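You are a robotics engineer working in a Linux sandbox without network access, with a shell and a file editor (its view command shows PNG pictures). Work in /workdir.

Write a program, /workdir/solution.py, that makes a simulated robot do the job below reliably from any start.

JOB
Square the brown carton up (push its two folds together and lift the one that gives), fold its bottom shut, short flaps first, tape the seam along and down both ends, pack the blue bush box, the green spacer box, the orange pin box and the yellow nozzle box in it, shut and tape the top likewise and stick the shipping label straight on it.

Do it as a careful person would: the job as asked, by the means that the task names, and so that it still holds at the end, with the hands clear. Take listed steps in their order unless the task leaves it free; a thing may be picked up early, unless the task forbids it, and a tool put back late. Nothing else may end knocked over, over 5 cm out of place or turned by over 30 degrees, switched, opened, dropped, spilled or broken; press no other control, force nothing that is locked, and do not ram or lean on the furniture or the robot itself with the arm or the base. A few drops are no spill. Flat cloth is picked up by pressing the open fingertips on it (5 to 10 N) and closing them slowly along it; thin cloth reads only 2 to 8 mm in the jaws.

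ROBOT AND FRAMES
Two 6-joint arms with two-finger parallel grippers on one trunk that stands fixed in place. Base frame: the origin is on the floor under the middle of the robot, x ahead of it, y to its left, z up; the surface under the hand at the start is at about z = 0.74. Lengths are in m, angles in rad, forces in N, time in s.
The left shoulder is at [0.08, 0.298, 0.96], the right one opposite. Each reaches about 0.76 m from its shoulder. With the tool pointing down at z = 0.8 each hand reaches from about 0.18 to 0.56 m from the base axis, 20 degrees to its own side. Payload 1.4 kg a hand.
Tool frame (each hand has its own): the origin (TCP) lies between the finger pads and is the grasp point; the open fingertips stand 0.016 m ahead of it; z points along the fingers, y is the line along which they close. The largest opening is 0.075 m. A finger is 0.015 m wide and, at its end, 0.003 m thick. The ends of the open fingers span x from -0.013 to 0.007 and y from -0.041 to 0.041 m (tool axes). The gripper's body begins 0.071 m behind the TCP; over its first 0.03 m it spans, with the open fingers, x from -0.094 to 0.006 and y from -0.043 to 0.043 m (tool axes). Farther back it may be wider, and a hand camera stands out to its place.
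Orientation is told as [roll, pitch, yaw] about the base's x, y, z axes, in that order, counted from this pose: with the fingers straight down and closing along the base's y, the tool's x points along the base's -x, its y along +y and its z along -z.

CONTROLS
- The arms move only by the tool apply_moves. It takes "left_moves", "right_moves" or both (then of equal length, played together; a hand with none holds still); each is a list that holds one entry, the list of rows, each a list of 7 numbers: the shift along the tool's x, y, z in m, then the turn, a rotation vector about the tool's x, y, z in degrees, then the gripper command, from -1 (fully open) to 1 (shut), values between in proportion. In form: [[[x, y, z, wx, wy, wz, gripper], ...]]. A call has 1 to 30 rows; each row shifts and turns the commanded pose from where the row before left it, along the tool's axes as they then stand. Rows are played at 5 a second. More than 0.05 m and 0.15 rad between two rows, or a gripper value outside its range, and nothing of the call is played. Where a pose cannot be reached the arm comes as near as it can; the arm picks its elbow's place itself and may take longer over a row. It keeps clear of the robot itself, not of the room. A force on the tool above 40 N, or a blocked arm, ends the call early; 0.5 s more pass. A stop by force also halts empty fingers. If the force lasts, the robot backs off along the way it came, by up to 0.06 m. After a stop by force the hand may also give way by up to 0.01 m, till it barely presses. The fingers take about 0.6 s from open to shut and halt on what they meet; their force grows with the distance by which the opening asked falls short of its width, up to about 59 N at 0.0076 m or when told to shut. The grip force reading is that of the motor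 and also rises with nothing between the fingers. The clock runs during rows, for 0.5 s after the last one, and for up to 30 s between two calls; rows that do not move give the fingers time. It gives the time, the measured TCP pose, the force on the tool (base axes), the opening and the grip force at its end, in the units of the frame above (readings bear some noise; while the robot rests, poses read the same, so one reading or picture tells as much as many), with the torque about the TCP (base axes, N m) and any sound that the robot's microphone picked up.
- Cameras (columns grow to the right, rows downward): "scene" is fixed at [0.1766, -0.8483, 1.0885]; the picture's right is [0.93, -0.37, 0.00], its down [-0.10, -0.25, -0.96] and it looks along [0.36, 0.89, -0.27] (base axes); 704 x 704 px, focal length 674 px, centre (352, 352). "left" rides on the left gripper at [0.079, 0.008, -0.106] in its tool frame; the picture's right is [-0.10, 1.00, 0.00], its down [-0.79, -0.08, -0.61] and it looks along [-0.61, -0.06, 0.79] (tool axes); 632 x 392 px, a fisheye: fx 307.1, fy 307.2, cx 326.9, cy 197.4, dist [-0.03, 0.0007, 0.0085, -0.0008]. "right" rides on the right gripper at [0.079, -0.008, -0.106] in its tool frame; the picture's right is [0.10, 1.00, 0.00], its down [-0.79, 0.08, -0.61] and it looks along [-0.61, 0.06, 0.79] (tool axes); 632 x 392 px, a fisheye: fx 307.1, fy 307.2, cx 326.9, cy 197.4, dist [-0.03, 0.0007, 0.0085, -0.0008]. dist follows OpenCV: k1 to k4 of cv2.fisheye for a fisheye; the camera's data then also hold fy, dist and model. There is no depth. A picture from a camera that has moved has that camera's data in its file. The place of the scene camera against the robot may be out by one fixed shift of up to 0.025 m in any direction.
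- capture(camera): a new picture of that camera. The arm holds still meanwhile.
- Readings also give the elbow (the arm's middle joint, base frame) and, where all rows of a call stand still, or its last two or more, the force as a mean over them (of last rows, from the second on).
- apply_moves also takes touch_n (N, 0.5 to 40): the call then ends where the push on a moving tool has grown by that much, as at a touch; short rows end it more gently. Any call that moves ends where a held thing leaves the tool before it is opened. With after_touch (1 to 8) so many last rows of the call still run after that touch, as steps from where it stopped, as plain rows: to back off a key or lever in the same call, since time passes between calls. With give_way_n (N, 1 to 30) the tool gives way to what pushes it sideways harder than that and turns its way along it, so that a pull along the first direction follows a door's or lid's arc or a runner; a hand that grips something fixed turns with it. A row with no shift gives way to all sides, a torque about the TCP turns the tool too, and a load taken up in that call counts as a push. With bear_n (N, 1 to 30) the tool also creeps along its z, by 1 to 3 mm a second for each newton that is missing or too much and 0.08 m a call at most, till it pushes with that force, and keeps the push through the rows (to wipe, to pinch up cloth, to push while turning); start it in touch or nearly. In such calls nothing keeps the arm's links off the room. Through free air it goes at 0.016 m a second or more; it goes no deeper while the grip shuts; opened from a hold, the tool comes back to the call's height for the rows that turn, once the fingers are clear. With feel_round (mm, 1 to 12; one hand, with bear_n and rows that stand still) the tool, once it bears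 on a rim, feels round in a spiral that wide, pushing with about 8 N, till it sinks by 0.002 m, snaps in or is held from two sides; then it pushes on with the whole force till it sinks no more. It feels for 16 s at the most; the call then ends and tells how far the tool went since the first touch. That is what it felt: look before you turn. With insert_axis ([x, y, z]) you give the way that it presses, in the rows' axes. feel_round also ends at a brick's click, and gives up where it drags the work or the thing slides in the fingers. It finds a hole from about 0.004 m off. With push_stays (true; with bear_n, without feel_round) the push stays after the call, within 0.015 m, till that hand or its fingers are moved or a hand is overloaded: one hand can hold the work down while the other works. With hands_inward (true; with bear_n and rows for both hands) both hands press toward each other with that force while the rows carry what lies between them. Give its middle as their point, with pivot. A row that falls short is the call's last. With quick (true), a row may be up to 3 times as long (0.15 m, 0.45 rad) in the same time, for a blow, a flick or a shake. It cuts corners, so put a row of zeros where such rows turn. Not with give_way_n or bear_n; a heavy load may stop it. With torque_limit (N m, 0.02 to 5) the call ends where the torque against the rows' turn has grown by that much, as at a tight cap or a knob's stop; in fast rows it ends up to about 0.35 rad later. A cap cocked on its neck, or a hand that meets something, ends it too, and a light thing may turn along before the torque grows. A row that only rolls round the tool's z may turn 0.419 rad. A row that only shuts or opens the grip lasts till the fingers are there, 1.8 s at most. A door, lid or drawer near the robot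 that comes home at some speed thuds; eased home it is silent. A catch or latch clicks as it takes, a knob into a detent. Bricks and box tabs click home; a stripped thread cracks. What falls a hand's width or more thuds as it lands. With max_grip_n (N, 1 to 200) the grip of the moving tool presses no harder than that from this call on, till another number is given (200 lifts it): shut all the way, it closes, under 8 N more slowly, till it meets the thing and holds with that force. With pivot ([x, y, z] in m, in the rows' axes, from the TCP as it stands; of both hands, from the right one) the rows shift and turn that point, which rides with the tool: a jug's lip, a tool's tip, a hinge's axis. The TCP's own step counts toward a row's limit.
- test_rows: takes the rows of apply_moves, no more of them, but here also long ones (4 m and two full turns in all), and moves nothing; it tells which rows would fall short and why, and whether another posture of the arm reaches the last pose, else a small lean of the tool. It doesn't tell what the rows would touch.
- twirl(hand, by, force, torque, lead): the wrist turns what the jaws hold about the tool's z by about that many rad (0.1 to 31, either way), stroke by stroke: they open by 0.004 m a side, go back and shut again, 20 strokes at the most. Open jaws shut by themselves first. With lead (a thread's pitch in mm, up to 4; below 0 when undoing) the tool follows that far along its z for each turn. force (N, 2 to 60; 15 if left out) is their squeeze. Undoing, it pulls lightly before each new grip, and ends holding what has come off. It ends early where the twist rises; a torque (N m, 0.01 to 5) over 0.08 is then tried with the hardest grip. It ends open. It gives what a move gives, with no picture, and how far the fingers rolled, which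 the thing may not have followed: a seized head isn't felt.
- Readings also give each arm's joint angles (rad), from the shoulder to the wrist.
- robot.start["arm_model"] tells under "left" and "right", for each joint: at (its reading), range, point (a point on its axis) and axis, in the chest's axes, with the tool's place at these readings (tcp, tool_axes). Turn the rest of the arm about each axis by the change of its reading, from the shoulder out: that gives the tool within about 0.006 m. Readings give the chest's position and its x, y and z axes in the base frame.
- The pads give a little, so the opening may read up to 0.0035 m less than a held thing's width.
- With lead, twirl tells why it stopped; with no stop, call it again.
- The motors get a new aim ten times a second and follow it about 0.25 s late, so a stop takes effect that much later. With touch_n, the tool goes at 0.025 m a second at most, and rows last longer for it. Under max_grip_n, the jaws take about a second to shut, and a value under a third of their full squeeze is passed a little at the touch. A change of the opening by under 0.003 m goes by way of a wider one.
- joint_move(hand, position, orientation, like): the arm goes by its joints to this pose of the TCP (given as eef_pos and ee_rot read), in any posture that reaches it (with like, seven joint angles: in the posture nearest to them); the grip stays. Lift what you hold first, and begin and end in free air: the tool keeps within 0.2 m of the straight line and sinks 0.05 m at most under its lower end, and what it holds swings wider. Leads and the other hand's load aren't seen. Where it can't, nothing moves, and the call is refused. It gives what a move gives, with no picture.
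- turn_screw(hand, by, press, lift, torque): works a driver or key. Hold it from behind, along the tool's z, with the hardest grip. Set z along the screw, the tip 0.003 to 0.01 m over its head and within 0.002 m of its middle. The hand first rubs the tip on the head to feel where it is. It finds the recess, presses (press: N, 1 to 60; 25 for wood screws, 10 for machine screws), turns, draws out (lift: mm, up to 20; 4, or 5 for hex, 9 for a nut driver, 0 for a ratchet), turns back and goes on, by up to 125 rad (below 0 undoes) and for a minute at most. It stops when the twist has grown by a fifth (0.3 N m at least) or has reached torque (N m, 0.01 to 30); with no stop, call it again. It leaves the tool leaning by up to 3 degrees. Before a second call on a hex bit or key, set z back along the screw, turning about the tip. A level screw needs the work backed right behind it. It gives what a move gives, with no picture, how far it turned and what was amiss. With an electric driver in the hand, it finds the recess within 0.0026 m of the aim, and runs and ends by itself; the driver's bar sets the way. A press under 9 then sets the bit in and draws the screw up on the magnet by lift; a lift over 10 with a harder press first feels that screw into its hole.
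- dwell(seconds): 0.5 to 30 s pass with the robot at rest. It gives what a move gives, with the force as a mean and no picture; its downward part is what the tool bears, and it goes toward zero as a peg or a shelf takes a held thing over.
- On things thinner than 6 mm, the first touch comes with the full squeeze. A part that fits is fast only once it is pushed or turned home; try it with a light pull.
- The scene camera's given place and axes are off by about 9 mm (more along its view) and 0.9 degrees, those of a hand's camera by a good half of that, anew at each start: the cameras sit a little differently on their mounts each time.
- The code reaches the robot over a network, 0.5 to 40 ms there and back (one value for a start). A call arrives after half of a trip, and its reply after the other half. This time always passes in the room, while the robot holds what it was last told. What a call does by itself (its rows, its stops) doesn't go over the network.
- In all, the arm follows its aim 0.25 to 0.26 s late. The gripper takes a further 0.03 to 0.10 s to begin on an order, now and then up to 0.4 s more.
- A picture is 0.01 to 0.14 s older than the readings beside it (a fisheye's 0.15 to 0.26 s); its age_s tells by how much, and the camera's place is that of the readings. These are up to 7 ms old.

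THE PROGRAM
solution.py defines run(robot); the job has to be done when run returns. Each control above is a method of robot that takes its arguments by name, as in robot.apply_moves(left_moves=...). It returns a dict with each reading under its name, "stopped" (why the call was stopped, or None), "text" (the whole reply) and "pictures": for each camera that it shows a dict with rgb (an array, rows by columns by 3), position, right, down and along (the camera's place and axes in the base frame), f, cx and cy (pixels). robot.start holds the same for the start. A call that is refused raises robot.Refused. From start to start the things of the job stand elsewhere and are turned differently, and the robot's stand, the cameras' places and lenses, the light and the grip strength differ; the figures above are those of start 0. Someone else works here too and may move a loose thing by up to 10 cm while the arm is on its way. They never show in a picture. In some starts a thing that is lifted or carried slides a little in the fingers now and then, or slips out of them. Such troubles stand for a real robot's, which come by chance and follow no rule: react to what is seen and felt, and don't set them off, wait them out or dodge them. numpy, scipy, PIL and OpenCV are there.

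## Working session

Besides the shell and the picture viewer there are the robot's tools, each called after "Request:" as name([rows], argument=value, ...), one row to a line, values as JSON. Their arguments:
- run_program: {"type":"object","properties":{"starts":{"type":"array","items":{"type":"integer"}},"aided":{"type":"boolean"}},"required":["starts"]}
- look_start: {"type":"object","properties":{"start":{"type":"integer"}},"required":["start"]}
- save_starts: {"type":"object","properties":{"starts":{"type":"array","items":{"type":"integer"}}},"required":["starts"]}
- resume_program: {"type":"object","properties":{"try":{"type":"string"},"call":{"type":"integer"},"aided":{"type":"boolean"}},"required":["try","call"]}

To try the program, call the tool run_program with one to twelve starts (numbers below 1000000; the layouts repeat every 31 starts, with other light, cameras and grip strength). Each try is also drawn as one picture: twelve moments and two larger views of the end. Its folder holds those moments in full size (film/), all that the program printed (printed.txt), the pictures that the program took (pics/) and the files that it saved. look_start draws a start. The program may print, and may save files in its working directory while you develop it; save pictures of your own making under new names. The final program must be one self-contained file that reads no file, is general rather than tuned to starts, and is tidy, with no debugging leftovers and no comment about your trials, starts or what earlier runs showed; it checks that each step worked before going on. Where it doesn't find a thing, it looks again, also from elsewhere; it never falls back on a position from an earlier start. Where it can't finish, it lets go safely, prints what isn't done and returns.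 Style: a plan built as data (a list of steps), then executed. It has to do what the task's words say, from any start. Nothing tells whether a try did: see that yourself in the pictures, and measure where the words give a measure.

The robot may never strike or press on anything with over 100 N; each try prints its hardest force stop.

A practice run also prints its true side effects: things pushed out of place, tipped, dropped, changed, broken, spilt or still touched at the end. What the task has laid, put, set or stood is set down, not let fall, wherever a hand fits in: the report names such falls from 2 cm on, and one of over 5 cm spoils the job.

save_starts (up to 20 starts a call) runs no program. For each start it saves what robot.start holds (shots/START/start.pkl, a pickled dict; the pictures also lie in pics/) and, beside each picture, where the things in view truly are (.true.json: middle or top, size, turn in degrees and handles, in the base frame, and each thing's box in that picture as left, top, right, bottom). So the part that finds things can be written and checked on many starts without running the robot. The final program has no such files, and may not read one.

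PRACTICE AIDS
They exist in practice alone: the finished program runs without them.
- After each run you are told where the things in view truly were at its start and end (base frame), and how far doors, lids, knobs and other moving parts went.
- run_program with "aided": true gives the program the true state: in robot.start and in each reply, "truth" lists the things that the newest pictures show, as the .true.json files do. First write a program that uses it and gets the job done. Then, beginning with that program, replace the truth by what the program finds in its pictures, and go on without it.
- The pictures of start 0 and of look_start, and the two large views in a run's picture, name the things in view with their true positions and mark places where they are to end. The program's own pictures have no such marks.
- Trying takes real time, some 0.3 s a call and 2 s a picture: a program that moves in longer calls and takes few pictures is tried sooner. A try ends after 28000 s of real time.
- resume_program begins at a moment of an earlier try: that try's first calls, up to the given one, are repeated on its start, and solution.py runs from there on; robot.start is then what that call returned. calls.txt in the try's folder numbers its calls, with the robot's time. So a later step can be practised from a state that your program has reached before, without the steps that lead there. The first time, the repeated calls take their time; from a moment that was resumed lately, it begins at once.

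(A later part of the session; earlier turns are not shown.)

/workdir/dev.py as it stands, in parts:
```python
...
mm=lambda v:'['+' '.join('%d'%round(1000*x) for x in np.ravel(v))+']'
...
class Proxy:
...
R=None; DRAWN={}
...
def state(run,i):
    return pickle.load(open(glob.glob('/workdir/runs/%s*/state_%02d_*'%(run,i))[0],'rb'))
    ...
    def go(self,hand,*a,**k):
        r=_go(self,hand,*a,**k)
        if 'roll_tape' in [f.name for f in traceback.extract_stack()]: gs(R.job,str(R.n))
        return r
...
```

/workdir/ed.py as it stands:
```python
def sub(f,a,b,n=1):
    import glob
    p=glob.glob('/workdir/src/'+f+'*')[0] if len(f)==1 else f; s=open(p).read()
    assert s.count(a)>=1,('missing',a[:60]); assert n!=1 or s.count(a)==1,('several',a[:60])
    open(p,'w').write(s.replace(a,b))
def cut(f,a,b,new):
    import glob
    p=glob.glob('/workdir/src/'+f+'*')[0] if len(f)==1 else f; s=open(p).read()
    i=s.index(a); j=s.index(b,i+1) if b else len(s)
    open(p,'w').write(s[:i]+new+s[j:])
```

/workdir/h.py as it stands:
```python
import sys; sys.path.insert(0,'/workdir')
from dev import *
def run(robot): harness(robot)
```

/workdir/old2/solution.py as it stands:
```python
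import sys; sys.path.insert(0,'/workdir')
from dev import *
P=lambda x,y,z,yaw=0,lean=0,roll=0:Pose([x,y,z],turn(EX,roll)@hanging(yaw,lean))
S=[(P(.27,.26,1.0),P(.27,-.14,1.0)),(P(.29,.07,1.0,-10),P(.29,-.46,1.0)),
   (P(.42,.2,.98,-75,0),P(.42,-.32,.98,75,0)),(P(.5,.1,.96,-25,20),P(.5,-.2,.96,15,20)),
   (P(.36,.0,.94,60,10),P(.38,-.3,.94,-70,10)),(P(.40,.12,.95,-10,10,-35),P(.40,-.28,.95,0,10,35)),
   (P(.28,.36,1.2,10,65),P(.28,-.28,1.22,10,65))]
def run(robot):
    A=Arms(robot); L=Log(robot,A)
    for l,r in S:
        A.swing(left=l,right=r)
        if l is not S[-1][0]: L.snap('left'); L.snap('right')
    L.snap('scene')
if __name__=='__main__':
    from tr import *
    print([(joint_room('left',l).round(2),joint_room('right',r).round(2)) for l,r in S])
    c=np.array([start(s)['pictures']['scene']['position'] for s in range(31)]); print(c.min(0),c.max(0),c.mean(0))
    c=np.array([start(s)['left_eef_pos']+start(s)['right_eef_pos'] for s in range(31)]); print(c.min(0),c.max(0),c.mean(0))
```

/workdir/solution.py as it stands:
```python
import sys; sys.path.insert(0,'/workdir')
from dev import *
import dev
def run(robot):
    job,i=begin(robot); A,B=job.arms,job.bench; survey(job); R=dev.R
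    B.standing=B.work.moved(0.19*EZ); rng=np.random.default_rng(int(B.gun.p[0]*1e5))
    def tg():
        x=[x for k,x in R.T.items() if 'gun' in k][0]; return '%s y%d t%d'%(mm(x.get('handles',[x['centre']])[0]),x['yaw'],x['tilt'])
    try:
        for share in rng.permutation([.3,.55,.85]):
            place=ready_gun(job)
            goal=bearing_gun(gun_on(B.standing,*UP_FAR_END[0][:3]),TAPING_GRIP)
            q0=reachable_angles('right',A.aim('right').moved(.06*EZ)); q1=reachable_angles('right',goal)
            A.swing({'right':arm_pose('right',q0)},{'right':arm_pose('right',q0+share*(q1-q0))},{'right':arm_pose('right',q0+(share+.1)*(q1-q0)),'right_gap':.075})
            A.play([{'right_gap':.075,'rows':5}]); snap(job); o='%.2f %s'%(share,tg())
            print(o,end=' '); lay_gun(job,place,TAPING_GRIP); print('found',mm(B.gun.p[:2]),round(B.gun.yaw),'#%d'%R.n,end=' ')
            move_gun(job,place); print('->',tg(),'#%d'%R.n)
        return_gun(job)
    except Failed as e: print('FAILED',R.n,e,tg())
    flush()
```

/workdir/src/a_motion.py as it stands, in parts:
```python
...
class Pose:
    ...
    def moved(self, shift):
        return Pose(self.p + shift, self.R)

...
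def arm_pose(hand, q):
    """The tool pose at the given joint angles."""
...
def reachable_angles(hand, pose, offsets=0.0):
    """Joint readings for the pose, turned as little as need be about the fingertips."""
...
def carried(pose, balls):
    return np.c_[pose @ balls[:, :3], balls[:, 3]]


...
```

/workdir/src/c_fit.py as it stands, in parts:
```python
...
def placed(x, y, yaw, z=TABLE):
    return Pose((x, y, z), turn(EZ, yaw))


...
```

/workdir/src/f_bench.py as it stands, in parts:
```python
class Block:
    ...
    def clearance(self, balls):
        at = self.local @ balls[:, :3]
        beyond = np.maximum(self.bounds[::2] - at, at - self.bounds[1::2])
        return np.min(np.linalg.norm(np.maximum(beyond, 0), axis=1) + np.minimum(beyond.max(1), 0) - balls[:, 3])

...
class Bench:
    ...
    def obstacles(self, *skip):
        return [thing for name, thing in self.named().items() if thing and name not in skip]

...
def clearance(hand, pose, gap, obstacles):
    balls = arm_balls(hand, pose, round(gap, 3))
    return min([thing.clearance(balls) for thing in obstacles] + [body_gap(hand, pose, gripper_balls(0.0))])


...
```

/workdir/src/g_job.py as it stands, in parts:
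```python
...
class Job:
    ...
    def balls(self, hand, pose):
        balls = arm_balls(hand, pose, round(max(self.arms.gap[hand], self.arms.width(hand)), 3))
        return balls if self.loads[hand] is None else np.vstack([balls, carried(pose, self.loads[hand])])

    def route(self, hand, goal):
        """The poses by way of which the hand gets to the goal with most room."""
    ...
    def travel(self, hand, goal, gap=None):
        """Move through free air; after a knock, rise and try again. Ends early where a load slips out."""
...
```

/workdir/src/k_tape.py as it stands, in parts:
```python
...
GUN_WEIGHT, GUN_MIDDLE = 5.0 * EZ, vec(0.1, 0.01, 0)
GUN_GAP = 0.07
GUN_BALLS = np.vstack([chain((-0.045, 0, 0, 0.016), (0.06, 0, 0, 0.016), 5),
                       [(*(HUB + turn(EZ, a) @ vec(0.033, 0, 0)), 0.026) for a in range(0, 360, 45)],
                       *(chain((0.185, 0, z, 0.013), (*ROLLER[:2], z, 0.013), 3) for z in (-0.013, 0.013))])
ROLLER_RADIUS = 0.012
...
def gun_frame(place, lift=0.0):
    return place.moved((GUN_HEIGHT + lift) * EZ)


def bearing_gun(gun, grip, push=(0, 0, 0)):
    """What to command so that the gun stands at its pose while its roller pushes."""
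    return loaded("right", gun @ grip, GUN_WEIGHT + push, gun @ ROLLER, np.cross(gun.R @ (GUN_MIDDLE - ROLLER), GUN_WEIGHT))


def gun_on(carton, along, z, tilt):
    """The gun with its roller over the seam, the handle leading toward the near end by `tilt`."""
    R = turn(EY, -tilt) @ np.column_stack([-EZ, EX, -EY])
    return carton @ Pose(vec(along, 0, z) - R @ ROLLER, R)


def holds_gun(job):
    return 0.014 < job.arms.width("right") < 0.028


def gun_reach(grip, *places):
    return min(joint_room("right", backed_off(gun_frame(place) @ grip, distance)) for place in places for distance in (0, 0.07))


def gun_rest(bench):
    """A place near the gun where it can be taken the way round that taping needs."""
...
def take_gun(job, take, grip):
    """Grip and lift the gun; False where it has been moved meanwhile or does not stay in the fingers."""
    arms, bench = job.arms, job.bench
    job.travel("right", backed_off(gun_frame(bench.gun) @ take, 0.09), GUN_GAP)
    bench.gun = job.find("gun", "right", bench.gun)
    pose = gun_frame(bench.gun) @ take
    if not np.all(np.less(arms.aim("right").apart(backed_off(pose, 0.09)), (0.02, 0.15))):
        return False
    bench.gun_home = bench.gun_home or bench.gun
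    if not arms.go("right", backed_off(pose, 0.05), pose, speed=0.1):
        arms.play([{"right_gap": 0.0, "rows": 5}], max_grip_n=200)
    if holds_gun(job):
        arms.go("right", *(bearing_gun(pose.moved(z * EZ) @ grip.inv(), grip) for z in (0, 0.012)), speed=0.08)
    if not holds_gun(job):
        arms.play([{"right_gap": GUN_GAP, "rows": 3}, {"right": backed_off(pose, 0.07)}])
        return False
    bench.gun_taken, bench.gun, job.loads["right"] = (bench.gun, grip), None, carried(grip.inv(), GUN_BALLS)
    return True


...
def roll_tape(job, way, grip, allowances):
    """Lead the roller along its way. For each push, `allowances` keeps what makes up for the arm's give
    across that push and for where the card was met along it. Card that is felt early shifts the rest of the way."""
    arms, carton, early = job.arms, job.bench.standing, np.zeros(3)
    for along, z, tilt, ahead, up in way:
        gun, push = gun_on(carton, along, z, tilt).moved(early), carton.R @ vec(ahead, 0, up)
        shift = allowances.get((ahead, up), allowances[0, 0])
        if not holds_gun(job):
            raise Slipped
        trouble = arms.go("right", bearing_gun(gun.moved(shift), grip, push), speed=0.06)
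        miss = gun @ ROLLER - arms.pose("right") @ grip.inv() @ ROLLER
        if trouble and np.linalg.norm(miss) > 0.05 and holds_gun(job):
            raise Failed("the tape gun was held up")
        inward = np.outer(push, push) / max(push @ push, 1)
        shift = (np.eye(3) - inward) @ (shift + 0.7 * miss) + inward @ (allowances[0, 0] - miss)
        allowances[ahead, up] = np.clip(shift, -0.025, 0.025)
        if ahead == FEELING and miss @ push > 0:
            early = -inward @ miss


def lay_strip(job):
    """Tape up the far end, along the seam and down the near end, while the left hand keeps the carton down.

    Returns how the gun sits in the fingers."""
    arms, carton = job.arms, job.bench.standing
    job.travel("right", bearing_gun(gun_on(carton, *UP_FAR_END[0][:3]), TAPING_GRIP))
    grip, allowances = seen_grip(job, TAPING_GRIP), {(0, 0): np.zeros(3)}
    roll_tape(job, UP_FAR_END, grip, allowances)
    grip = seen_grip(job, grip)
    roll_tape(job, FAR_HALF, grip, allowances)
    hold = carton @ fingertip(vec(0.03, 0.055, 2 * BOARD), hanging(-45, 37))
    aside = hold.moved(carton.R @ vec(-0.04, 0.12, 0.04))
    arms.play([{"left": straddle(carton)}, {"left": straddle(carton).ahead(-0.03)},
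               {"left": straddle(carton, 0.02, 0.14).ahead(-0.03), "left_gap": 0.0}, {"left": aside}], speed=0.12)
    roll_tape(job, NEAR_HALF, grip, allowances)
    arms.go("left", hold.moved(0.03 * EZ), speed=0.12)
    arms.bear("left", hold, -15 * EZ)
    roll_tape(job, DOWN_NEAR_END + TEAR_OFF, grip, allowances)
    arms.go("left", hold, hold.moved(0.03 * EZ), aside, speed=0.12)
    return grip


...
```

Request:
run_program(starts=[0,1,3,22,7,13,55,5], aided=true)

```text
start 0: the program ran to its end; ended at 94 s after 48 calls; force stops 0; side effects: none; picture: runs/097_start0/film.png
truly, at the start (base frame, m): brown carton middle [0.45, -0.045, 0.742], turned -90.0 degrees; blue bush box middle [0.367, 0.144, 0.759], turned -154.0 degrees; brown carton inside top [0.405, -0.045, 0.828], turned -90.0 degrees; green spacer box middle [0.307, 0.296, 0.757], turned -155.0 degrees; orange pin box middle [0.516, 0.154, 0.755], turned 67.0 degrees; yellow nozzle box middle [0.435, 0.281, 0.758], turned -174.0 degrees; shipping label middle [0.62, 0.205, 0.815], turned -90.0 degrees; brown carton front bottom flap middle [0.356, -0.045, 0.742], turned to 0.0 degrees (shut 90.0, open 0.0); brown carton left bottom flap middle [0.36, -0.01, 0.749], turned to 0.0 degrees (shut 90.0, open 0.0); brown carton back bottom flap middle [0.356, -0.215, 0.752], turned to 0.0 degrees (shut 90.0, open 0.0); brown carton left wall middle [0.45, -0.01, 0.749], turned to 2.0 degrees (shut 90.0, open 0.0); brown carton right bottom flap middle [0.36, -0.25, 0.745], turned to -0.0 degrees (shut 90.0, open 0.0); brown carton back wall middle [0.45, -0.215, 0.752], turned to 178.0 degrees (shut 90.0, open 0.0); notes bin middle [0.52, 0.415, 0.802], turned -90.0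 degrees; brown carton right wall middle [0.45, -0.25, 0.745], turned to 2.0 degrees (shut 90.0, open 0.0); brown carton left top flap middle [0.54, -0.01, 0.749], turned to 0.0 degrees (shut 90.0, open 0.0)
truly, at the end (base frame, m): brown carton middle [0.446, -0.04, 0.746], turned -90.0 degrees; blue bush box middle [0.367, 0.144, 0.759], turned -154.0 degrees; brown carton inside top [0.401, -0.043, 0.833], turned -90.0 degrees; green spacer box middle [0.307, 0.296, 0.757], turned -155.0 degrees; orange pin box middle [0.516, 0.154, 0.755], turned 67.0 degrees; yellow nozzle box middle [0.435, 0.281, 0.758], turned -174.0 degrees; shipping label middle [0.62, 0.205, 0.815], turned -90.0 degrees; brown carton back wall middle [0.445, -0.21, 0.75], turned to 178.0 degrees (shut 90.0, open 0.0); brown carton back bottom flap middle [0.351, -0.21, 0.75], turned to 0.2 degrees (shut 90.0, open 0.0); brown carton right wall middle [0.445, -0.245, 0.742], turned to 2.0 degrees (shut 90.0, open 0.0); brown carton right bottom flap middle [0.355, -0.245, 0.742], turned to 0.1 degrees (shut 90.0, open 0.0); brown carton back top flap middle [0.539, -0.211, 0.75], turned to 0.4 degrees (shut 90.0, open 0.0); brown carton right top flap middle [0.535, -0.246, 0.742], turned to -0.0 degrees (shut 90.0, open 0.0); red tape gun middle [0.621, -0.304, 0.769], turned 132.0 degrees; brown carton front bottom flap middle [0.352, -0.04, 0.746], turned to 0.2 degrees (shut 90.0, open 0.0); brown carton left wall middle [0.446, -0.005, 0.754], turned to 2.0 degrees (shut 90.0, open 0.0)
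truly, parts that move: brown carton front bottom flap turns from 90 (shut) to 0 (open) degrees: 0 at the start, 0 to 0.2 on the way, 0.2 at the end; brown carton left bottom flap turns from 90 (shut) to 0 (open) degrees: 0 at the start, 0 to 0 on the way, -0 at the end; brown carton back bottom flap turns from 90 (shut) to 0 (open) degrees: 0 at the start, 0 to 0.2 on the way, 0.2 at the end; brown carton left wall turns from 90 (shut) to 0 (open) degrees: 2 at the start, 2 to 2 on the way, 2 at the end; brown carton right bottom flap turns from 90 (shut) to 0 (open) degrees: -0 at the start, -0 to 0.1 on the way, 0.1 at the end; brown carton back wall turns from 90 (shut) to 0 (open) degrees: 178 at the start, 178 to 178 on the way, 178 at the end; brown carton right wall turns from 90 (shut) to 0 (open) degrees: 2 at the start, 2 to 2 on the way, 2 at the end; brown carton left top flap turns from 90 (shut) to 0 (open) degrees: 0 at the start, -0.7 to 0 on the way, -0.7 at the end
  NOTE #38 t74 run:14 heard: thud
0.85 [670 -385 762] y132 t175 FAILED 48 the gun is not to be seen [670 -385 762] y132 t175

start 1: the program ran to its end; ended at 123 s after 60 calls; force stops 0; side effects: none; picture: runs/097_start1/film.png
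truly, at the start (base frame, m): brown carton middle [0.4, -0.095, 0.742], turned -90.0 degrees; blue bush box middle [0.31, 0.274, 0.759], turned 6.0 degrees; brown carton inside top [0.355, -0.095, 0.828], turned -90.0 degrees; green spacer box middle [0.295, 0.195, 0.757], turned -87.0 degrees; orange pin box middle [0.35, 0.132, 0.755], turned 84.0 degrees; yellow nozzle box middle [0.468, 0.174, 0.758], turned -122.0 degrees; shipping label middle [0.57, 0.155, 0.815], turned -90.0 degrees; brown carton left bottom flap middle [0.31, -0.06, 0.749], turned to 0.0 degrees (shut 90.0, open 0.0); brown carton front bottom flap middle [0.306, -0.095, 0.742], turned to 0.0 degrees (shut 90.0, open 0.0); brown carton left wall middle [0.4, -0.06, 0.749], turned to 2.0 degrees (shut 90.0, open 0.0); brown carton back bottom flap middle [0.306, -0.265, 0.752], turned to 0.0 degrees (shut 90.0, open 0.0); brown carton back wall middle [0.4, -0.265, 0.752], turned to 178.0 degrees (shut 90.0, open 0.0); brown carton left top flap middle [0.49, -0.06, 0.749], turned to 0.0 degrees (shut 90.0, open 0.0); brown carton front top flap middle [0.494, -0.095, 0.742], turned to 0.0 degrees (shut 90.0, open 0.0); brown carton right bottom flap middle [0.31, -0.3, 0.745], turned to -0.0 degrees (shut 90.0, open 0.0); notes bin middle [0.47, 0.365, 0.802], turned -90.0 degrees
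truly, at the end (base frame, m): brown carton middle [0.403, -0.093, 0.742], turned -92.0 degrees; blue bush box middle [0.31, 0.274, 0.759], turned 6.0 degrees; brown carton inside top [0.359, -0.091, 0.828], turned -92.0 degrees; green spacer box middle [0.295, 0.195, 0.757], turned -87.0 degrees; orange pin box middle [0.35, 0.132, 0.755], turned 84.0 degrees; yellow nozzle box middle [0.468, 0.174, 0.758], turned -122.0 degrees; shipping label middle [0.57, 0.155, 0.815], turned -90.0 degrees; red tape gun middle [0.606, -0.309, 0.796], turned 158.0 degrees; brown carton back top flap middle [0.49, -0.266, 0.751], turned to 0.4 degrees (shut 90.0, open 0.0); brown carton right top flap middle [0.485, -0.301, 0.745], turned to -0.1 degrees (shut 90.0, open 0.0); brown carton back wall middle [0.397, -0.263, 0.752], turned to 178.0 degrees (shut 90.0, open 0.0); brown carton right wall middle [0.395, -0.298, 0.745], turned to 2.0 degrees (shut 90.0, open 0.0); brown carton right bottom flap middle [0.305, -0.294, 0.745], turned to 0.0 degrees (shut 90.0, open 0.0); brown carton back bottom flap middle [0.303, -0.259, 0.751], turned to 0.1 degrees (shut 90.0, open 0.0); notes bin middle [0.47, 0.365, 0.802], turned -90.0 degrees; brown carton front top flap middle [0.497, -0.097, 0.742], turned to 0.4 degrees (shut 90.0, open 0.0)
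truly, parts that move: brown carton left bottom flap turns from 90 (shut) to 0 (open) degrees: 0 at the start, 0 to 0 on the way, 0 at the end; brown carton front bottom flap turns from 90 (shut) to 0 (open) degrees: 0 at the start, 0 to 0 on the way, 0 at the end; brown carton left wall turns from 90 (shut) to 0 (open) degrees: 2 at the start, 2 to 2 on the way, 2 at the end; brown carton back bottom flap turns from 90 (shut) to 0 (open) degrees: 0 at the start, 0 to 0.1 on the way, 0.1 at the end; brown carton back wall turns from 90 (shut) to 0 (open) degrees: 178 at the start, 178 to 178 on the way, 178 at the end; brown carton left top flap turns from 90 (shut) to 0 (open) degrees: 0 at the start, 0 to 0 on the way, -0 at the end; brown carton front top flap turns from 90 (shut) to 0 (open) degrees: 0 at the start, 0 to 0.4 on the way, 0.4 at the end; brown carton right bottom flap turns from 90 (shut) to 0 (open) degrees: -0 at the start, -0 to -0 on the way, 0 at the end
  NOTE #37 t70 run:14 heard: thud
0.55 [696 -327 841] y165 t90 found [825 -339] 158 #48 FAILED 60 the gun is not to be seen [694 -345 795] y158 t90

start 3: the program ran to its end; ended at 111 s after 64 calls; force stops 0; side effects: none; picture: runs/097_start3/film.png
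truly, at the start (base frame, m): brown carton middle [0.5, -0.045, 0.742], turned -90.0 degrees; blue bush box middle [0.539, 0.154, 0.759], turned 175.0 degrees; brown carton inside top [0.455, -0.045, 0.828], turned -90.0 degrees; green spacer box middle [0.392, 0.314, 0.757], turned -42.0 degrees; orange pin box middle [0.714, 0.098, 0.755], turned 75.0 degrees; yellow nozzle box middle [0.558, 0.26, 0.758], turned -22.0 degrees; shipping label middle [0.67, 0.205, 0.815], turned -90.0 degrees; brown carton front bottom flap middle [0.406, -0.045, 0.742], turned to 0.0 degrees (shut 90.0, open 0.0); brown carton left bottom flap middle [0.41, -0.01, 0.749], turned to 0.0 degrees (shut 90.0, open 0.0); brown carton back bottom flap middle [0.406, -0.215, 0.752], turned to 0.0 degrees (shut 90.0, open 0.0); brown carton right bottom flap middle [0.41, -0.25, 0.745], turned to -0.0 degrees (shut 90.0, open 0.0); brown carton left wall middle [0.5, -0.01, 0.749], turned to 2.0 degrees (shut 90.0, open 0.0); brown carton back wall middle [0.5, -0.215, 0.752], turned to 178.0 degrees (shut 90.0, open 0.0); brown carton right wall middle [0.5, -0.25, 0.745], turned to 2.0 degrees (shut 90.0, open 0.0); brown carton left top flap middle [0.59, -0.01, 0.749], turned to 0.0 degrees (shut 90.0, open 0.0); brown carton front top flap middle [0.594, -0.045, 0.742], turned to 0.0 degrees (shut 90.0, open 0.0)
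truly, at the end (base frame, m): brown carton middle [0.506, -0.038, 0.746], turned -101.0 degrees; blue bush box middle [0.539, 0.154, 0.759], turned 175.0 degrees; brown carton inside top [0.461, -0.033, 0.833], turned -101.0 degrees; green spacer box middle [0.392, 0.314, 0.757], turned -42.0 degrees; orange pin box middle [0.714, 0.098, 0.755], turned 75.0 degrees; yellow nozzle box middle [0.558, 0.26, 0.758], turned -22.0 degrees; red tape gun middle [0.685, -0.315, 0.772], turned 165.0 degrees; brown carton right top flap middle [0.555, -0.257, 0.742], turned to -0.1 degrees (shut 90.0, open 0.0); brown carton back top flap middle [0.565, -0.223, 0.75], turned to 0.5 degrees (shut 90.0, open 0.0); carton leaflet middle [0.915, -0.161, 0.873], turned -81.0 degrees; brown carton right wall middle [0.466, -0.24, 0.742], turned to 2.0 degrees (shut 90.0, open 0.0); brown carton back wall middle [0.473, -0.205, 0.75], turned to 178.0 degrees (shut 90.0, open 0.0); returns bin middle [0.9, -0.59, 0.802], turned 0.0 degrees; brown carton front top flap middle [0.598, -0.056, 0.746], turned to 0.6 degrees (shut 90.0, open 0.0); large parcel tape roll middle [0.64, -0.65, 0.764], turned -90.0 degrees; brown carton left top flap middle [0.601, -0.021, 0.754], turned to -0.3 degrees (shut 90.0, open 0.0)
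truly, parts that move: brown carton front bottom flap turns from 90 (shut) to 0 (open) degrees: 0 at the start, 0 to 0 on the way, -0 at the end; brown carton left bottom flap turns from 90 (shut) to 0 (open) degrees: 0 at the start, 0 to 0 on the way, 0 at the end; brown carton back bottom flap turns from 90 (shut) to 0 (open) degrees: 0 at the start, 0 to 0.2 on the way, 0.2 at the end; brown carton right bottom flap turns from 90 (shut) to 0 (open) degrees: -0 at the start, -0 to 0.3 on the way, 0.1 at the end; brown carton left wall turns from 90 (shut) to 0 (open) degrees: 2 at the start, 2 to 2 on the way, 2 at the end; brown carton back wall turns from 90 (shut) to 0 (open) degrees: 178 at the start, 178 to 178 on the way, 178 at the end; brown carton right wall turns from 90 (shut) to 0 (open) degrees: 2 at the start, 2 to 2 on the way, 2 at the end; brown carton left top flap turns from 90 (shut) to 0 (open) degrees: 0 at the start, -0.4 to 0 on the way, -0.3 at the end
  NOTE #38 t74 run:14 heard: thud, thud
0.85 [766 -328 830] y172 t92 found [938 -262] 172 #46 FAILED 64 the tape gun cannot be brought to its place [780 -322 767] y165 t4

start 22: the program ran to its end; ended at 119 s after 60 calls; force stops 0; side effects: none; picture: runs/097_start22/film.png
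truly, at the start (base frame, m): blue bush box middle [0.431, 0.242, 0.759], turned 151.0 degrees; brown carton inside top [0.432, -0.206, 0.828], turned -79.0 degrees; green spacer box middle [0.573, 0.008, 0.757], turned 175.0 degrees; orange pin box middle [0.557, 0.134, 0.755], turned 170.0 degrees; yellow nozzle box middle [0.737, -0.049, 0.758], turned 84.0 degrees; shipping label middle [0.726, 0.076, 0.815], turned -96.0 degrees; brown carton left bottom flap middle [0.381, -0.18, 0.749], turned to 0.0 degrees (shut 90.0, open 0.0); brown carton front bottom flap middle [0.384, -0.215, 0.742], turned to 0.0 degrees (shut 90.0, open 0.0); brown carton left wall middle [0.469, -0.163, 0.749], turned to 2.0 degrees (shut 90.0, open 0.0); brown carton back bottom flap middle [0.415, -0.382, 0.752], turned to 0.0 degrees (shut 90.0, open 0.0); brown carton right bottom flap middle [0.426, -0.416, 0.745], turned to -0.0 degrees (shut 90.0, open 0.0); brown carton back wall middle [0.508, -0.365, 0.752], turned to 178.0 degrees (shut 90.0, open 0.0); brown carton left top flap middle [0.558, -0.146, 0.749], turned to 0.0 degrees (shut 90.0, open 0.0); brown carton front top flap middle [0.568, -0.18, 0.742], turned to 0.0 degrees (shut 90.0, open 0.0); brown carton right wall middle [0.514, -0.399, 0.745], turned to 2.0 degrees (shut 90.0, open 0.0); brown carton back top flap middle [0.6, -0.347, 0.752], turned to 0.0 degrees (shut 90.0, open 0.0)
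truly, at the end (base frame, m): brown carton middle [0.476, -0.198, 0.742], turned -79.0 degrees; blue bush box middle [0.431, 0.242, 0.759], turned 151.0 degrees; brown carton inside top [0.432, -0.206, 0.828], turned -79.0 degrees; green spacer box middle [0.573, 0.008, 0.757], turned 175.0 degrees; orange pin box middle [0.557, 0.134, 0.755], turned 170.0 degrees; yellow nozzle box middle [0.737, -0.049, 0.758], turned 84.0 degrees; shipping label middle [0.726, 0.076, 0.815], turned -96.0 degrees; brown carton right bottom flap middle [0.426, -0.416, 0.745], turned to -0.0 degrees (shut 90.0, open 0.0); brown carton back bottom flap middle [0.416, -0.382, 0.752], turned to 0.0 degrees (shut 90.0, open 0.0); brown carton right wall middle [0.514, -0.399, 0.745], turned to 2.0 degrees (shut 90.0, open 0.0); brown carton back wall middle [0.508, -0.365, 0.752], turned to 178.0 degrees (shut 90.0, open 0.0); notes bin middle [0.62, 0.265, 0.802], turned -90.0 degrees; brown carton front bottom flap middle [0.384, -0.215, 0.742], turned to 0.1 degrees (shut 90.0, open 0.0)
truly, parts that move: brown carton left bottom flap turns from 90 (shut) to 0 (open) degrees: 0 at the start, 0 to 0 on the way, 0 at the end; brown carton front bottom flap turns from 90 (shut) to 0 (open) degrees: 0 at the start, 0 to 0.1 on the way, 0.1 at the end; brown carton left wall turns from 90 (shut) to 0 (open) degrees: 2 at the start, 2 to 2 on the way, 2 at the end; brown carton back bottom flap turns from 90 (shut) to 0 (open) degrees: 0 at the start, 0 to 0 on the way, 0 at the end; brown carton right bottom flap turns from 90 (shut) to 0 (open) degrees: -0 at the start, -0 to -0 on the way, -0 at the end; brown carton back wall turns from 90 (shut) to 0 (open) degrees: 178 at the start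, 178 to 178 on the way, 178 at the end; brown carton left top flap turns from 90 (shut) to 0 (open) degrees: 0 at the start, 0 to 0.4 on the way, 0.4 at the end; brown carton front top flap turns from 90 (shut) to 0 (open) degrees: 0 at the start, 0 to 0 on the way, -0 at the end
0.55 [685 -259 775] y137 t89 found [282 -626] 83 #52 FAILED 60 the gun is not to be seen [685 -259 775] y137 t89

start 7: the program ran to its end; ended at 233 s after 112 calls; force stops 1, the hardest at 40 N; side effects: none; picture: runs/097_start7/film.png
truly, at the start (base frame, m): blue bush box middle [0.322, -0.009, 0.759], turned -10.0 degrees; brown carton inside top [0.504, -0.165, 0.828], turned -118.0 degrees; green spacer box middle [0.36, 0.123, 0.757], turned -48.0 degrees; orange pin box middle [0.452, -0.003, 0.755], turned 106.0 degrees; yellow nozzle box middle [0.481, 0.092, 0.758], turned 115.0 degrees; shipping label middle [0.642, 0.061, 0.815], turned -103.0 degrees; brown carton back bottom flap middle [0.381, -0.292, 0.752], turned to 0.0 degrees (shut 90.0, open 0.0); brown carton left bottom flap middle [0.48, -0.112, 0.749], turned to 0.0 degrees (shut 90.0, open 0.0); brown carton front bottom flap middle [0.461, -0.142, 0.742], turned to 0.0 degrees (shut 90.0, open 0.0); brown carton right bottom flap middle [0.369, -0.325, 0.745], turned to -0.0 degrees (shut 90.0, open 0.0); notes bin middle [0.52, 0.265, 0.802], turned -90.0 degrees; brown carton back wall middle [0.464, -0.336, 0.752], turned to 178.0 degrees (shut 90.0, open 0.0); brown carton left wall middle [0.56, -0.154, 0.749], turned to 2.0 degrees (shut 90.0, open 0.0); brown carton right wall middle [0.448, -0.367, 0.745], turned to 2.0 degrees (shut 90.0, open 0.0); label feeder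 middle [0.667, 0.056, 0.777], turned -103.0 degrees; brown carton back top flap middle [0.548, -0.379, 0.752], turned to 0.0 degrees (shut 90.0, open 0.0)
truly, at the end (base frame, m): blue bush box middle [0.322, -0.009, 0.759], turned -10.0 degrees; brown carton inside top [0.506, -0.163, 0.828], turned -119.0 degrees; green spacer box middle [0.36, 0.123, 0.757], turned -48.0 degrees; orange pin box middle [0.452, -0.003, 0.755], turned 106.0 degrees; yellow nozzle box middle [0.481, 0.092, 0.758], turned 115.0 degrees; shipping label middle [0.642, 0.061, 0.815], turned -103.0 degrees; red tape gun middle [0.626, -0.26, 0.779], turned 124.0 degrees; brown carton back wall middle [0.464, -0.333, 0.752], turned to 178.0 degrees (shut 90.0, open 0.0); brown carton back top flap middle [0.546, -0.378, 0.751], turned to 0.3 degrees (shut 90.0, open 0.0); brown carton right wall middle [0.447, -0.364, 0.745], turned to 2.0 degrees (shut 90.0, open 0.0); brown carton back bottom flap middle [0.382, -0.288, 0.751], turned to 0.4 degrees (shut 90.0, open 0.0); brown carton right top flap middle [0.526, -0.407, 0.745], turned to 0.0 degrees (shut 90.0, open 0.0); brown carton right bottom flap middle [0.368, -0.321, 0.745], turned to -0.0 degrees (shut 90.0, open 0.0); brown carton left wall middle [0.562, -0.154, 0.749], turned to 2.0 degrees (shut 90.0, open 0.0); brown carton front top flap middle [0.628, -0.229, 0.742], turned to -0.0 degrees (shut 90.0, open 0.0); brown carton front bottom flap middle [0.463, -0.139, 0.742], turned to 0.7 degrees (shut 90.0, open 0.0)
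truly, parts that move: brown carton back bottom flap turns from 90 (shut) to 0 (open) degrees: 0 at the start, 0 to 0.4 on the way, 0.4 at the end; brown carton left bottom flap turns from 90 (shut) to 0 (open) degrees: 0 at the start, -0.4 to 0 on the way, -0.4 at the end; brown carton front bottom flap turns from 90 (shut) to 0 (open) degrees: 0 at the start, 0 to 0.7 on the way, 0.7 at the end; brown carton right bottom flap turns from 90 (shut) to 0 (open) degrees: -0 at the start, -0 to -0 on the way, -0 at the end; brown carton back wall turns from 90 (shut) to 0 (open) degrees: 178 at the start, 178 to 178 on the way, 178 at the end; brown carton left wall turns from 90 (shut) to 0 (open) degrees: 2 at the start, 2 to 2 on the way, 2 at the end; brown carton right wall turns from 90 (shut) to 0 (open) degrees: 2 at the start, 2 to 2 on the way, 2 at the end; brown carton back top flap turns from 90 (shut) to 0 (open) degrees: 0 at the start, 0 to 0.5 on the way, 0.3 at the end
0.30 [643 -565 765] y109 t5 found [634 -580] 106 #41   NOTE #51 t90 move_gun:140>take_gun:82 stopped in row 6 (right hand): the force on the tool passed its limit at 40 N (the readings are from after the stop); th
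-> [435 -665 769] y26 t0 #72
  NOTE #80 t141 run:14 heard: thud
0.85 [746 -368 775] y135 t88 found [237 -396] 78 #88 FAILED 112 the gun is not to be seen [663 -347 771] y124 t176

start 13: the program ran to its end; ended at 130 s after 70 calls; force stops 0; side effects: none; picture: runs/097_start13/film.png
truly, at the start (base frame, m): brown carton middle [0.36, -0.191, 0.742], turned -68.0 degrees; blue bush box middle [0.354, 0.023, 0.759], turned 170.0 degrees; brown carton inside top [0.319, -0.208, 0.828], turned -68.0 degrees; green spacer box middle [0.275, 0.168, 0.757], turned -145.0 degrees; orange pin box middle [0.631, -0.095, 0.755], turned 76.0 degrees; yellow nozzle box middle [0.376, 0.14, 0.758], turned 77.0 degrees; shipping label middle [0.504, 0.081, 0.815], turned -73.0 degrees; brown carton front bottom flap middle [0.273, -0.227, 0.742], turned to 0.0 degrees (shut 90.0, open 0.0); brown carton left bottom flap middle [0.264, -0.193, 0.749], turned to 0.0 degrees (shut 90.0, open 0.0); brown carton left wall middle [0.347, -0.159, 0.749], turned to 2.0 degrees (shut 90.0, open 0.0); brown carton back bottom flap middle [0.338, -0.384, 0.752], turned to 0.0 degrees (shut 90.0, open 0.0); brown carton back wall middle [0.425, -0.348, 0.752], turned to 178.0 degrees (shut 90.0, open 0.0); brown carton right bottom flap middle [0.355, -0.415, 0.745], turned to -0.0 degrees (shut 90.0, open 0.0); brown carton right wall middle [0.438, -0.381, 0.745], turned to 2.0 degrees (shut 90.0, open 0.0); brown carton front top flap middle [0.447, -0.156, 0.742], turned to 0.0 degrees (shut 90.0, open 0.0); brown carton left top flap middle [0.43, -0.125, 0.749], turned to 0.0 degrees (shut 90.0, open 0.0)
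truly, at the end (base frame, m): brown carton middle [0.356, -0.189, 0.742], turned -68.0 degrees; blue bush box middle [0.354, 0.023, 0.759], turned 170.0 degrees; brown carton inside top [0.315, -0.206, 0.828], turned -68.0 degrees; green spacer box middle [0.275, 0.168, 0.757], turned -145.0 degrees; orange pin box middle [0.629, -0.093, 0.755], turned 76.0 degrees; yellow nozzle box middle [0.376, 0.14, 0.758], turned 77.0 degrees; shipping label middle [0.504, 0.081, 0.815], turned -73.0 degrees; brown carton back bottom flap middle [0.335, -0.382, 0.752], turned to -0.0 degrees (shut 90.0, open 0.0); brown carton right bottom flap middle [0.352, -0.413, 0.745], turned to 0.2 degrees (shut 90.0, open 0.0); brown carton back wall middle [0.421, -0.346, 0.752], turned to 178.0 degrees (shut 90.0, open 0.0); brown carton right wall middle [0.435, -0.378, 0.745], turned to 2.0 degrees (shut 90.0, open 0.0); red tape gun middle [0.492, -0.599, 0.789], turned 89.0 degrees; brown carton back top flap middle [0.508, -0.31, 0.751], turned to 0.4 degrees (shut 90.0, open 0.0); notes bin middle [0.47, 0.265, 0.802], turned -90.0 degrees; brown carton front bottom flap middle [0.27, -0.225, 0.742], turned to 0.0 degrees (shut 90.0, open 0.0); brown carton left bottom flap middle [0.26, -0.191, 0.748], turned to 0.3 degrees (shut 90.0, open 0.0)
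truly, parts that move: brown carton front bottom flap turns from 90 (shut) to 0 (open) degrees: 0 at the start, 0 to 0 on the way, 0 at the end; brown carton left bottom flap turns from 90 (shut) to 0 (open) degrees: 0 at the start, 0 to 0.3 on the way, 0.3 at the end; brown carton left wall turns from 90 (shut) to 0 (open) degrees: 2 at the start, 2 to 2 on the way, 2 at the end; brown carton back bottom flap turns from 90 (shut) to 0 (open) degrees: 0 at the start, -0.1 to 0 on the way, -0 at the end; brown carton back wall turns from 90 (shut) to 0 (open) degrees: 178 at the start, 178 to 178 on the way, 178 at the end; brown carton right bottom flap turns from 90 (shut) to 0 (open) degrees: -0 at the start, -0 to 0.3 on the way, 0.2 at the end; brown carton right wall turns from 90 (shut) to 0 (open) degrees: 2 at the start, 2 to 2 on the way, 2 at the end; brown carton front top flap turns from 90 (shut) to 0 (open) degrees: 0 at the start, 0 to 0.6 on the way, 0.6 at the end
  NOTE #38 t73 run:14 heard: thud
0.85 [659 -364 769] y94 t0 found [659 -363] 94 #44 -> [392 -662 769] y30 t0 #54
0.30 [491 -692 772] y89 t90 FAILED 70 the gun is not to be seen [491 -692 772] y89 t90

start 55: the program ran to its end; ended at 104 s after 53 calls; force stops 0; side effects: none; picture: runs/097_start55/film.png
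truly, at the start (base frame, m): brown carton middle [0.501, -0.229, 0.742], turned -68.0 degrees; blue bush box middle [0.439, 0.017, 0.759], turned 77.0 degrees; brown carton inside top [0.46, -0.245, 0.828], turned -68.0 degrees; green spacer box middle [0.442, 0.179, 0.757], turned 103.0 degrees; orange pin box middle [0.72, -0.058, 0.755], turned -64.0 degrees; yellow nozzle box middle [0.561, -0.009, 0.758], turned -81.0 degrees; shipping label middle [0.744, 0.086, 0.815], turned -119.0 degrees; brown carton left bottom flap middle [0.405, -0.229, 0.749], turned to 0.0 degrees (shut 90.0, open 0.0); brown carton front bottom flap middle [0.414, -0.263, 0.742], turned to 0.0 degrees (shut 90.0, open 0.0); brown carton left wall middle [0.488, -0.196, 0.749], turned to 2.0 degrees (shut 90.0, open 0.0); brown carton back bottom flap middle [0.477, -0.421, 0.752], turned to 0.0 degrees (shut 90.0, open 0.0); brown carton left top flap middle [0.572, -0.163, 0.749], turned to 0.0 degrees (shut 90.0, open 0.0); brown carton front top flap middle [0.588, -0.194, 0.742], turned to 0.0 degrees (shut 90.0, open 0.0); brown carton back wall middle [0.564, -0.386, 0.752], turned to 178.0 degrees (shut 90.0, open 0.0); brown carton right bottom flap middle [0.494, -0.452, 0.745], turned to -0.0 degrees (shut 90.0, open 0.0); brown carton right wall middle [0.577, -0.419, 0.745], turned to 2.0 degrees (shut 90.0, open 0.0)
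truly, at the end (base frame, m): brown carton middle [0.501, -0.229, 0.746], turned -68.0 degrees; blue bush box middle [0.439, 0.017, 0.759], turned 77.0 degrees; brown carton inside top [0.46, -0.248, 0.833], turned -68.0 degrees; green spacer box middle [0.442, 0.179, 0.757], turned 103.0 degrees; orange pin box middle [0.72, -0.058, 0.755], turned -64.0 degrees; yellow nozzle box middle [0.561, -0.009, 0.758], turned -81.0 degrees; shipping label middle [0.744, 0.086, 0.815], turned -119.0 degrees; red tape gun middle [0.629, -0.42, 0.798], turned 122.0 degrees; brown carton back bottom flap middle [0.478, -0.422, 0.75], turned to 0.2 degrees (shut 90.0, open 0.0); brown carton back wall middle [0.565, -0.386, 0.75], turned to 178.0 degrees (shut 90.0, open 0.0); brown carton right bottom flap middle [0.494, -0.452, 0.742], turned to 0.1 degrees (shut 90.0, open 0.0); brown carton right wall middle [0.578, -0.419, 0.742], turned to 2.0 degrees (shut 90.0, open 0.0); brown carton front bottom flap middle [0.414, -0.264, 0.746], turned to 0.0 degrees (shut 90.0, open 0.0); brown carton back top flap middle [0.652, -0.351, 0.75], turned to -0.3 degrees (shut 90.0, open 0.0); brown carton right top flap middle [0.661, -0.385, 0.742], turned to 0.6 degrees (shut 90.0, open 0.0); brown carton left bottom flap middle [0.404, -0.23, 0.754], turned to 0.3 degrees (shut 90.0, open 0.0)
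truly, parts that move: brown carton left bottom flap turns from 90 (shut) to 0 (open) degrees: 0 at the start, 0 to 0.3 on the way, 0.3 at the end; brown carton front bottom flap turns from 90 (shut) to 0 (open) degrees: 0 at the start, 0 to 0 on the way, 0 at the end; brown carton left wall turns from 90 (shut) to 0 (open) degrees: 2 at the start, 2 to 2 on the way, 2 at the end; brown carton back bottom flap turns from 90 (shut) to 0 (open) degrees: 0 at the start, 0 to 0.3 on the way, 0.2 at the end; brown carton left top flap turns from 90 (shut) to 0 (open) degrees: 0 at the start, -0.1 to 0 on the way, -0.1 at the end; brown carton front top flap turns from 90 (shut) to 0 (open) degrees: 0 at the start, 0 to 0.2 on the way, 0.2 at the end; brown carton back wall turns from 90 (shut) to 0 (open) degrees: 178 at the start, 178 to 178 on the way, 178 at the end; brown carton right bottom flap turns from 90 (shut) to 0 (open) degrees: -0 at the start, -0 to 0.1 on the way, 0.1 at the end
0.30 [677 -499 775] y122 t90 FAILED 53 the gun is not to be seen [677 -499 775] y122 t90

start 5: the program ran to its end; ended at 91 s after 48 calls; force stops 0; side effects: none; picture: runs/097_start5/film.png
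truly, at the start (base frame, m): brown carton middle [0.5, -0.195, 0.742], turned -90.0 degrees; blue bush box middle [0.452, -0.017, 0.759], turned -3.0 degrees; brown carton inside top [0.455, -0.195, 0.828], turned -90.0 degrees; green spacer box middle [0.413, 0.096, 0.757], turned 31.0 degrees; orange pin box middle [0.572, 0.027, 0.755], turned 97.0 degrees; yellow nozzle box middle [0.515, 0.095, 0.758], turned -87.0 degrees; shipping label middle [0.67, 0.055, 0.815], turned -90.0 degrees; brown carton left bottom flap middle [0.41, -0.16, 0.749], turned to 0.0 degrees (shut 90.0, open 0.0); brown carton front bottom flap middle [0.406, -0.195, 0.742], turned to 0.0 degrees (shut 90.0, open 0.0); brown carton back bottom flap middle [0.406, -0.365, 0.752], turned to 0.0 degrees (shut 90.0, open 0.0); brown carton left wall middle [0.5, -0.16, 0.749], turned to 2.0 degrees (shut 90.0, open 0.0); brown carton right bottom flap middle [0.41, -0.4, 0.745], turned to -0.0 degrees (shut 90.0, open 0.0); brown carton back wall middle [0.5, -0.365, 0.752], turned to 178.0 degrees (shut 90.0, open 0.0); brown carton left top flap middle [0.59, -0.16, 0.749], turned to 0.0 degrees (shut 90.0, open 0.0); brown carton right wall middle [0.5, -0.4, 0.745], turned to 2.0 degrees (shut 90.0, open 0.0); brown carton front top flap middle [0.594, -0.195, 0.742], turned to 0.0 degrees (shut 90.0, open 0.0)
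truly, at the end (base frame, m): brown carton middle [0.5, -0.194, 0.742], turned -90.0 degrees; blue bush box middle [0.452, -0.017, 0.759], turned -3.0 degrees; brown carton inside top [0.455, -0.194, 0.828], turned -90.0 degrees; green spacer box middle [0.413, 0.096, 0.757], turned 31.0 degrees; orange pin box middle [0.572, 0.027, 0.755], turned 97.0 degrees; yellow nozzle box middle [0.515, 0.095, 0.758], turned -87.0 degrees; shipping label middle [0.67, 0.055, 0.815], turned -90.0 degrees; red tape gun middle [0.579, -0.245, 0.799], turned 147.0 degrees; brown carton back wall middle [0.5, -0.364, 0.752], turned to 178.0 degrees (shut 90.0, open 0.0); brown carton right wall middle [0.5, -0.4, 0.745], turned to 2.0 degrees (shut 90.0, open 0.0); brown carton back bottom flap middle [0.406, -0.364, 0.752], turned to 0.0 degrees (shut 90.0, open 0.0); brown carton back top flap middle [0.594, -0.364, 0.751], turned to 0.3 degrees (shut 90.0, open 0.0); brown carton right bottom flap middle [0.41, -0.399, 0.745], turned to -0.0 degrees (shut 90.0, open 0.0); brown carton right top flap middle [0.59, -0.4, 0.745], turned to -0.0 degrees (shut 90.0, open 0.0); brown carton left wall middle [0.5, -0.159, 0.749], turned to 2.0 degrees (shut 90.0, open 0.0); brown carton front bottom flap middle [0.406, -0.194, 0.742], turned to 0.0 degrees (shut 90.0, open 0.0)
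truly, parts that move: brown carton left bottom flap turns from 90 (shut) to 0 (open) degrees: 0 at the start, 0 to 0 on the way, 0 at the end; brown carton front bottom flap turns from 90 (shut) to 0 (open) degrees: 0 at the start, 0 to 0 on the way, 0 at the end; brown carton back bottom flap turns from 90 (shut) to 0 (open) degrees: 0 at the start, 0 to 0 on the way, 0 at the end; brown carton left wall turns from 90 (shut) to 0 (open) degrees: 2 at the start, 2 to 2 on the way, 2 at the end; brown carton right bottom flap turns from 90 (shut) to 0 (open) degrees: -0 at the start, -0 to -0 on the way, -0 at the end; brown carton back wall turns from 90 (shut) to 0 (open) degrees: 178 at the start, 178 to 178 on the way, 178 at the end; brown carton left top flap turns from 90 (shut) to 0 (open) degrees: 0 at the start, 0 to 0.1 on the way, 0.1 at the end; brown carton right wall turns from 90 (shut) to 0 (open) degrees: 2 at the start, 2 to 2 on the way, 2 at the end
0.55 [656 -295 776] y147 t88 FAILED 48 the gun is not to be seen [656 -295 776] y147 t88
```

```bash
cd /workdir && cat > e.py <<'EOF'
from ed import *
sub('k','''    job.travel("right", bearing_gun(gun_on(carton, *UP_FAR_END[0][:3]), TAPING_GRIP))
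''','''    for gun in (gun_frame(GUN_STAGING, 0.04), gun_on(carton, *UP_FAR_END[0][:3])):
        job.travel("right", bearing_gun(gun, TAPING_GRIP))
        check_gun(job)
''')
sub('k','''        if not holds_gun(job):
            raise Slipped
        trouble = arms.go("right", bearing_gun(gun.moved(shift), grip, push), speed=0.06)
''','''        trouble = arms.go("right", bearing_gun(gun.moved(shift), grip, push), speed=0.06)
        check_gun(job)
''')
sub('k','> 0.05 and holds_gun(job):','> 0.05:')
sub('k','''def gun_reach(''','''def check_gun(job):
    if not holds_gun(job):
        raise Slipped


def gun_reach(''')
sub('k','''GUN_GAP = 0.07
''','''GUN_GAP = 0.07
# The gun is carried level as far as here, so that it does not swing out over the far part of the table.
GUN_STAGING = placed(0.5, -0.5, 150)
''')
EOF
python3 e.py; cat > t.py <<'EOF'
from dev import *
for r,st in (('096_start55',6),('096_start7',6),('096_start7',14),('096_start10',6)):
    job,i,n,T=state(r,st); B=job.bench; A=job.arms
    rest=gun_rest(B); B.gun=None; job.loads['right']=carried(TAPING_GRIP.inv(),GUN_BALLS); A.offsets['right']=np.zeros(6); A.gap['right']=0
    A.sent['right']=gun_frame(rest,.012)@TAPING_GRIP; print(r)
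    for gun in (gun_frame(GUN_STAGING, 0.04), gun_on(B.standing, *UP_FAR_END[0][:3])):
        q=reachable_angles('right',A.sent['right'])
        for P in job.route('right',gun@TAPING_GRIP):
            q1=reachable_angles('right',P); o=''
            for s in np.linspace(0,1,5)[1:]:
                H=arm_pose('right',q+s*(q1-q)); G=H@TAPING_GRIP.inv(); o+='%s t%d c%d '%(mm(G.p),np.degrees(np.arccos(G.R[2,2].clip(-1,1))),1000*min(t.clearance(job.balls('right',H)) for t in B.obstacles()))
            print('  ',o); q=q1
        A.sent['right']=P
EOF
python3 t.py; cp h.py solution.py
```

```text
096_start55
   [464 -619 796] t0 c32 [465 -619 811] t0 c47 [464 -619 826] t0 c49 [464 -618 841] t0 c49 
   [477 -588 832] t2 c49 [487 -557 824] t4 c44 [494 -528 817] t3 c38 [499 -500 810] t1 c42 
   [582 -440 921] t28 c49 [620 -361 1062] t55 c49 [595 -274 1213] t79 c49 [504 -197 1348] t95 c49 
   [544 -191 1314] t94 c49 [581 -183 1276] t93 c49 [614 -174 1235] t92 c49 [642 -163 1190] t91 c28 
096_start7
   [428 -668 796] t0 c32 [428 -668 811] t0 c46 [428 -668 826] t0 c49 [427 -668 841] t0 c49 
   [453 -626 832] t3 c49 [473 -583 824] t4 c42 [488 -541 817] t3 c37 [499 -500 810] t1 c40 
   [553 -446 936] t27 c49 [564 -380 1080] t52 c49 [520 -307 1225] t75 c49 [419 -240 1349] t92 c49 
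   [462 -238 1317] t92 c49 [501 -233 1279] t91 c49 [533 -225 1237] t90 c48 [559 -214 1191] t90 c24 
096_start7
   [428 -671 796] t0 c32 [428 -671 811] t0 c44 [428 -671 826] t0 c49 [427 -670 841] t0 c49 
   [453 -628 832] t3 c49 [473 -584 824] t4 c42 [488 -542 816] t3 c37 [499 -500 810] t1 c40 
   [499 -500 826] t2 c49 [499 -500 842] t3 c49 [498 -499 857] t4 c49 [497 -499 873] t5 c49 
   [564 -433 942] t28 c49 [602 -356 1034] t52 c49 [597 -273 1137] t73 c49 [546 -198 1237] t90 c49 
   [558 -197 1205] t89 c49 [565 -196 1173] t89 c49 [568 -195 1140] t89 c49 [566 -193 1107] t90 c28 
096_start10
   [339 -642 796] t0 c32 [339 -642 811] t0 c47 [339 -642 826] t0 c49 [338 -642 841] t0 c49 
   [390 -620 835] t3 c49 [435 -588 828] t4 c47 [472 -548 820] t3 c40 [499 -500 810] t1 c40 
   [558 -446 936] t26 c49 [573 -378 1080] t51 c49 [532 -302 1225] t73 c49 [433 -232 1351] t90 c49 
   [478 -230 1319] t90 c49 [517 -225 1281] t89 c49 [548 -217 1237] t89 c49 [571 -206 1191] t90 c29 
```

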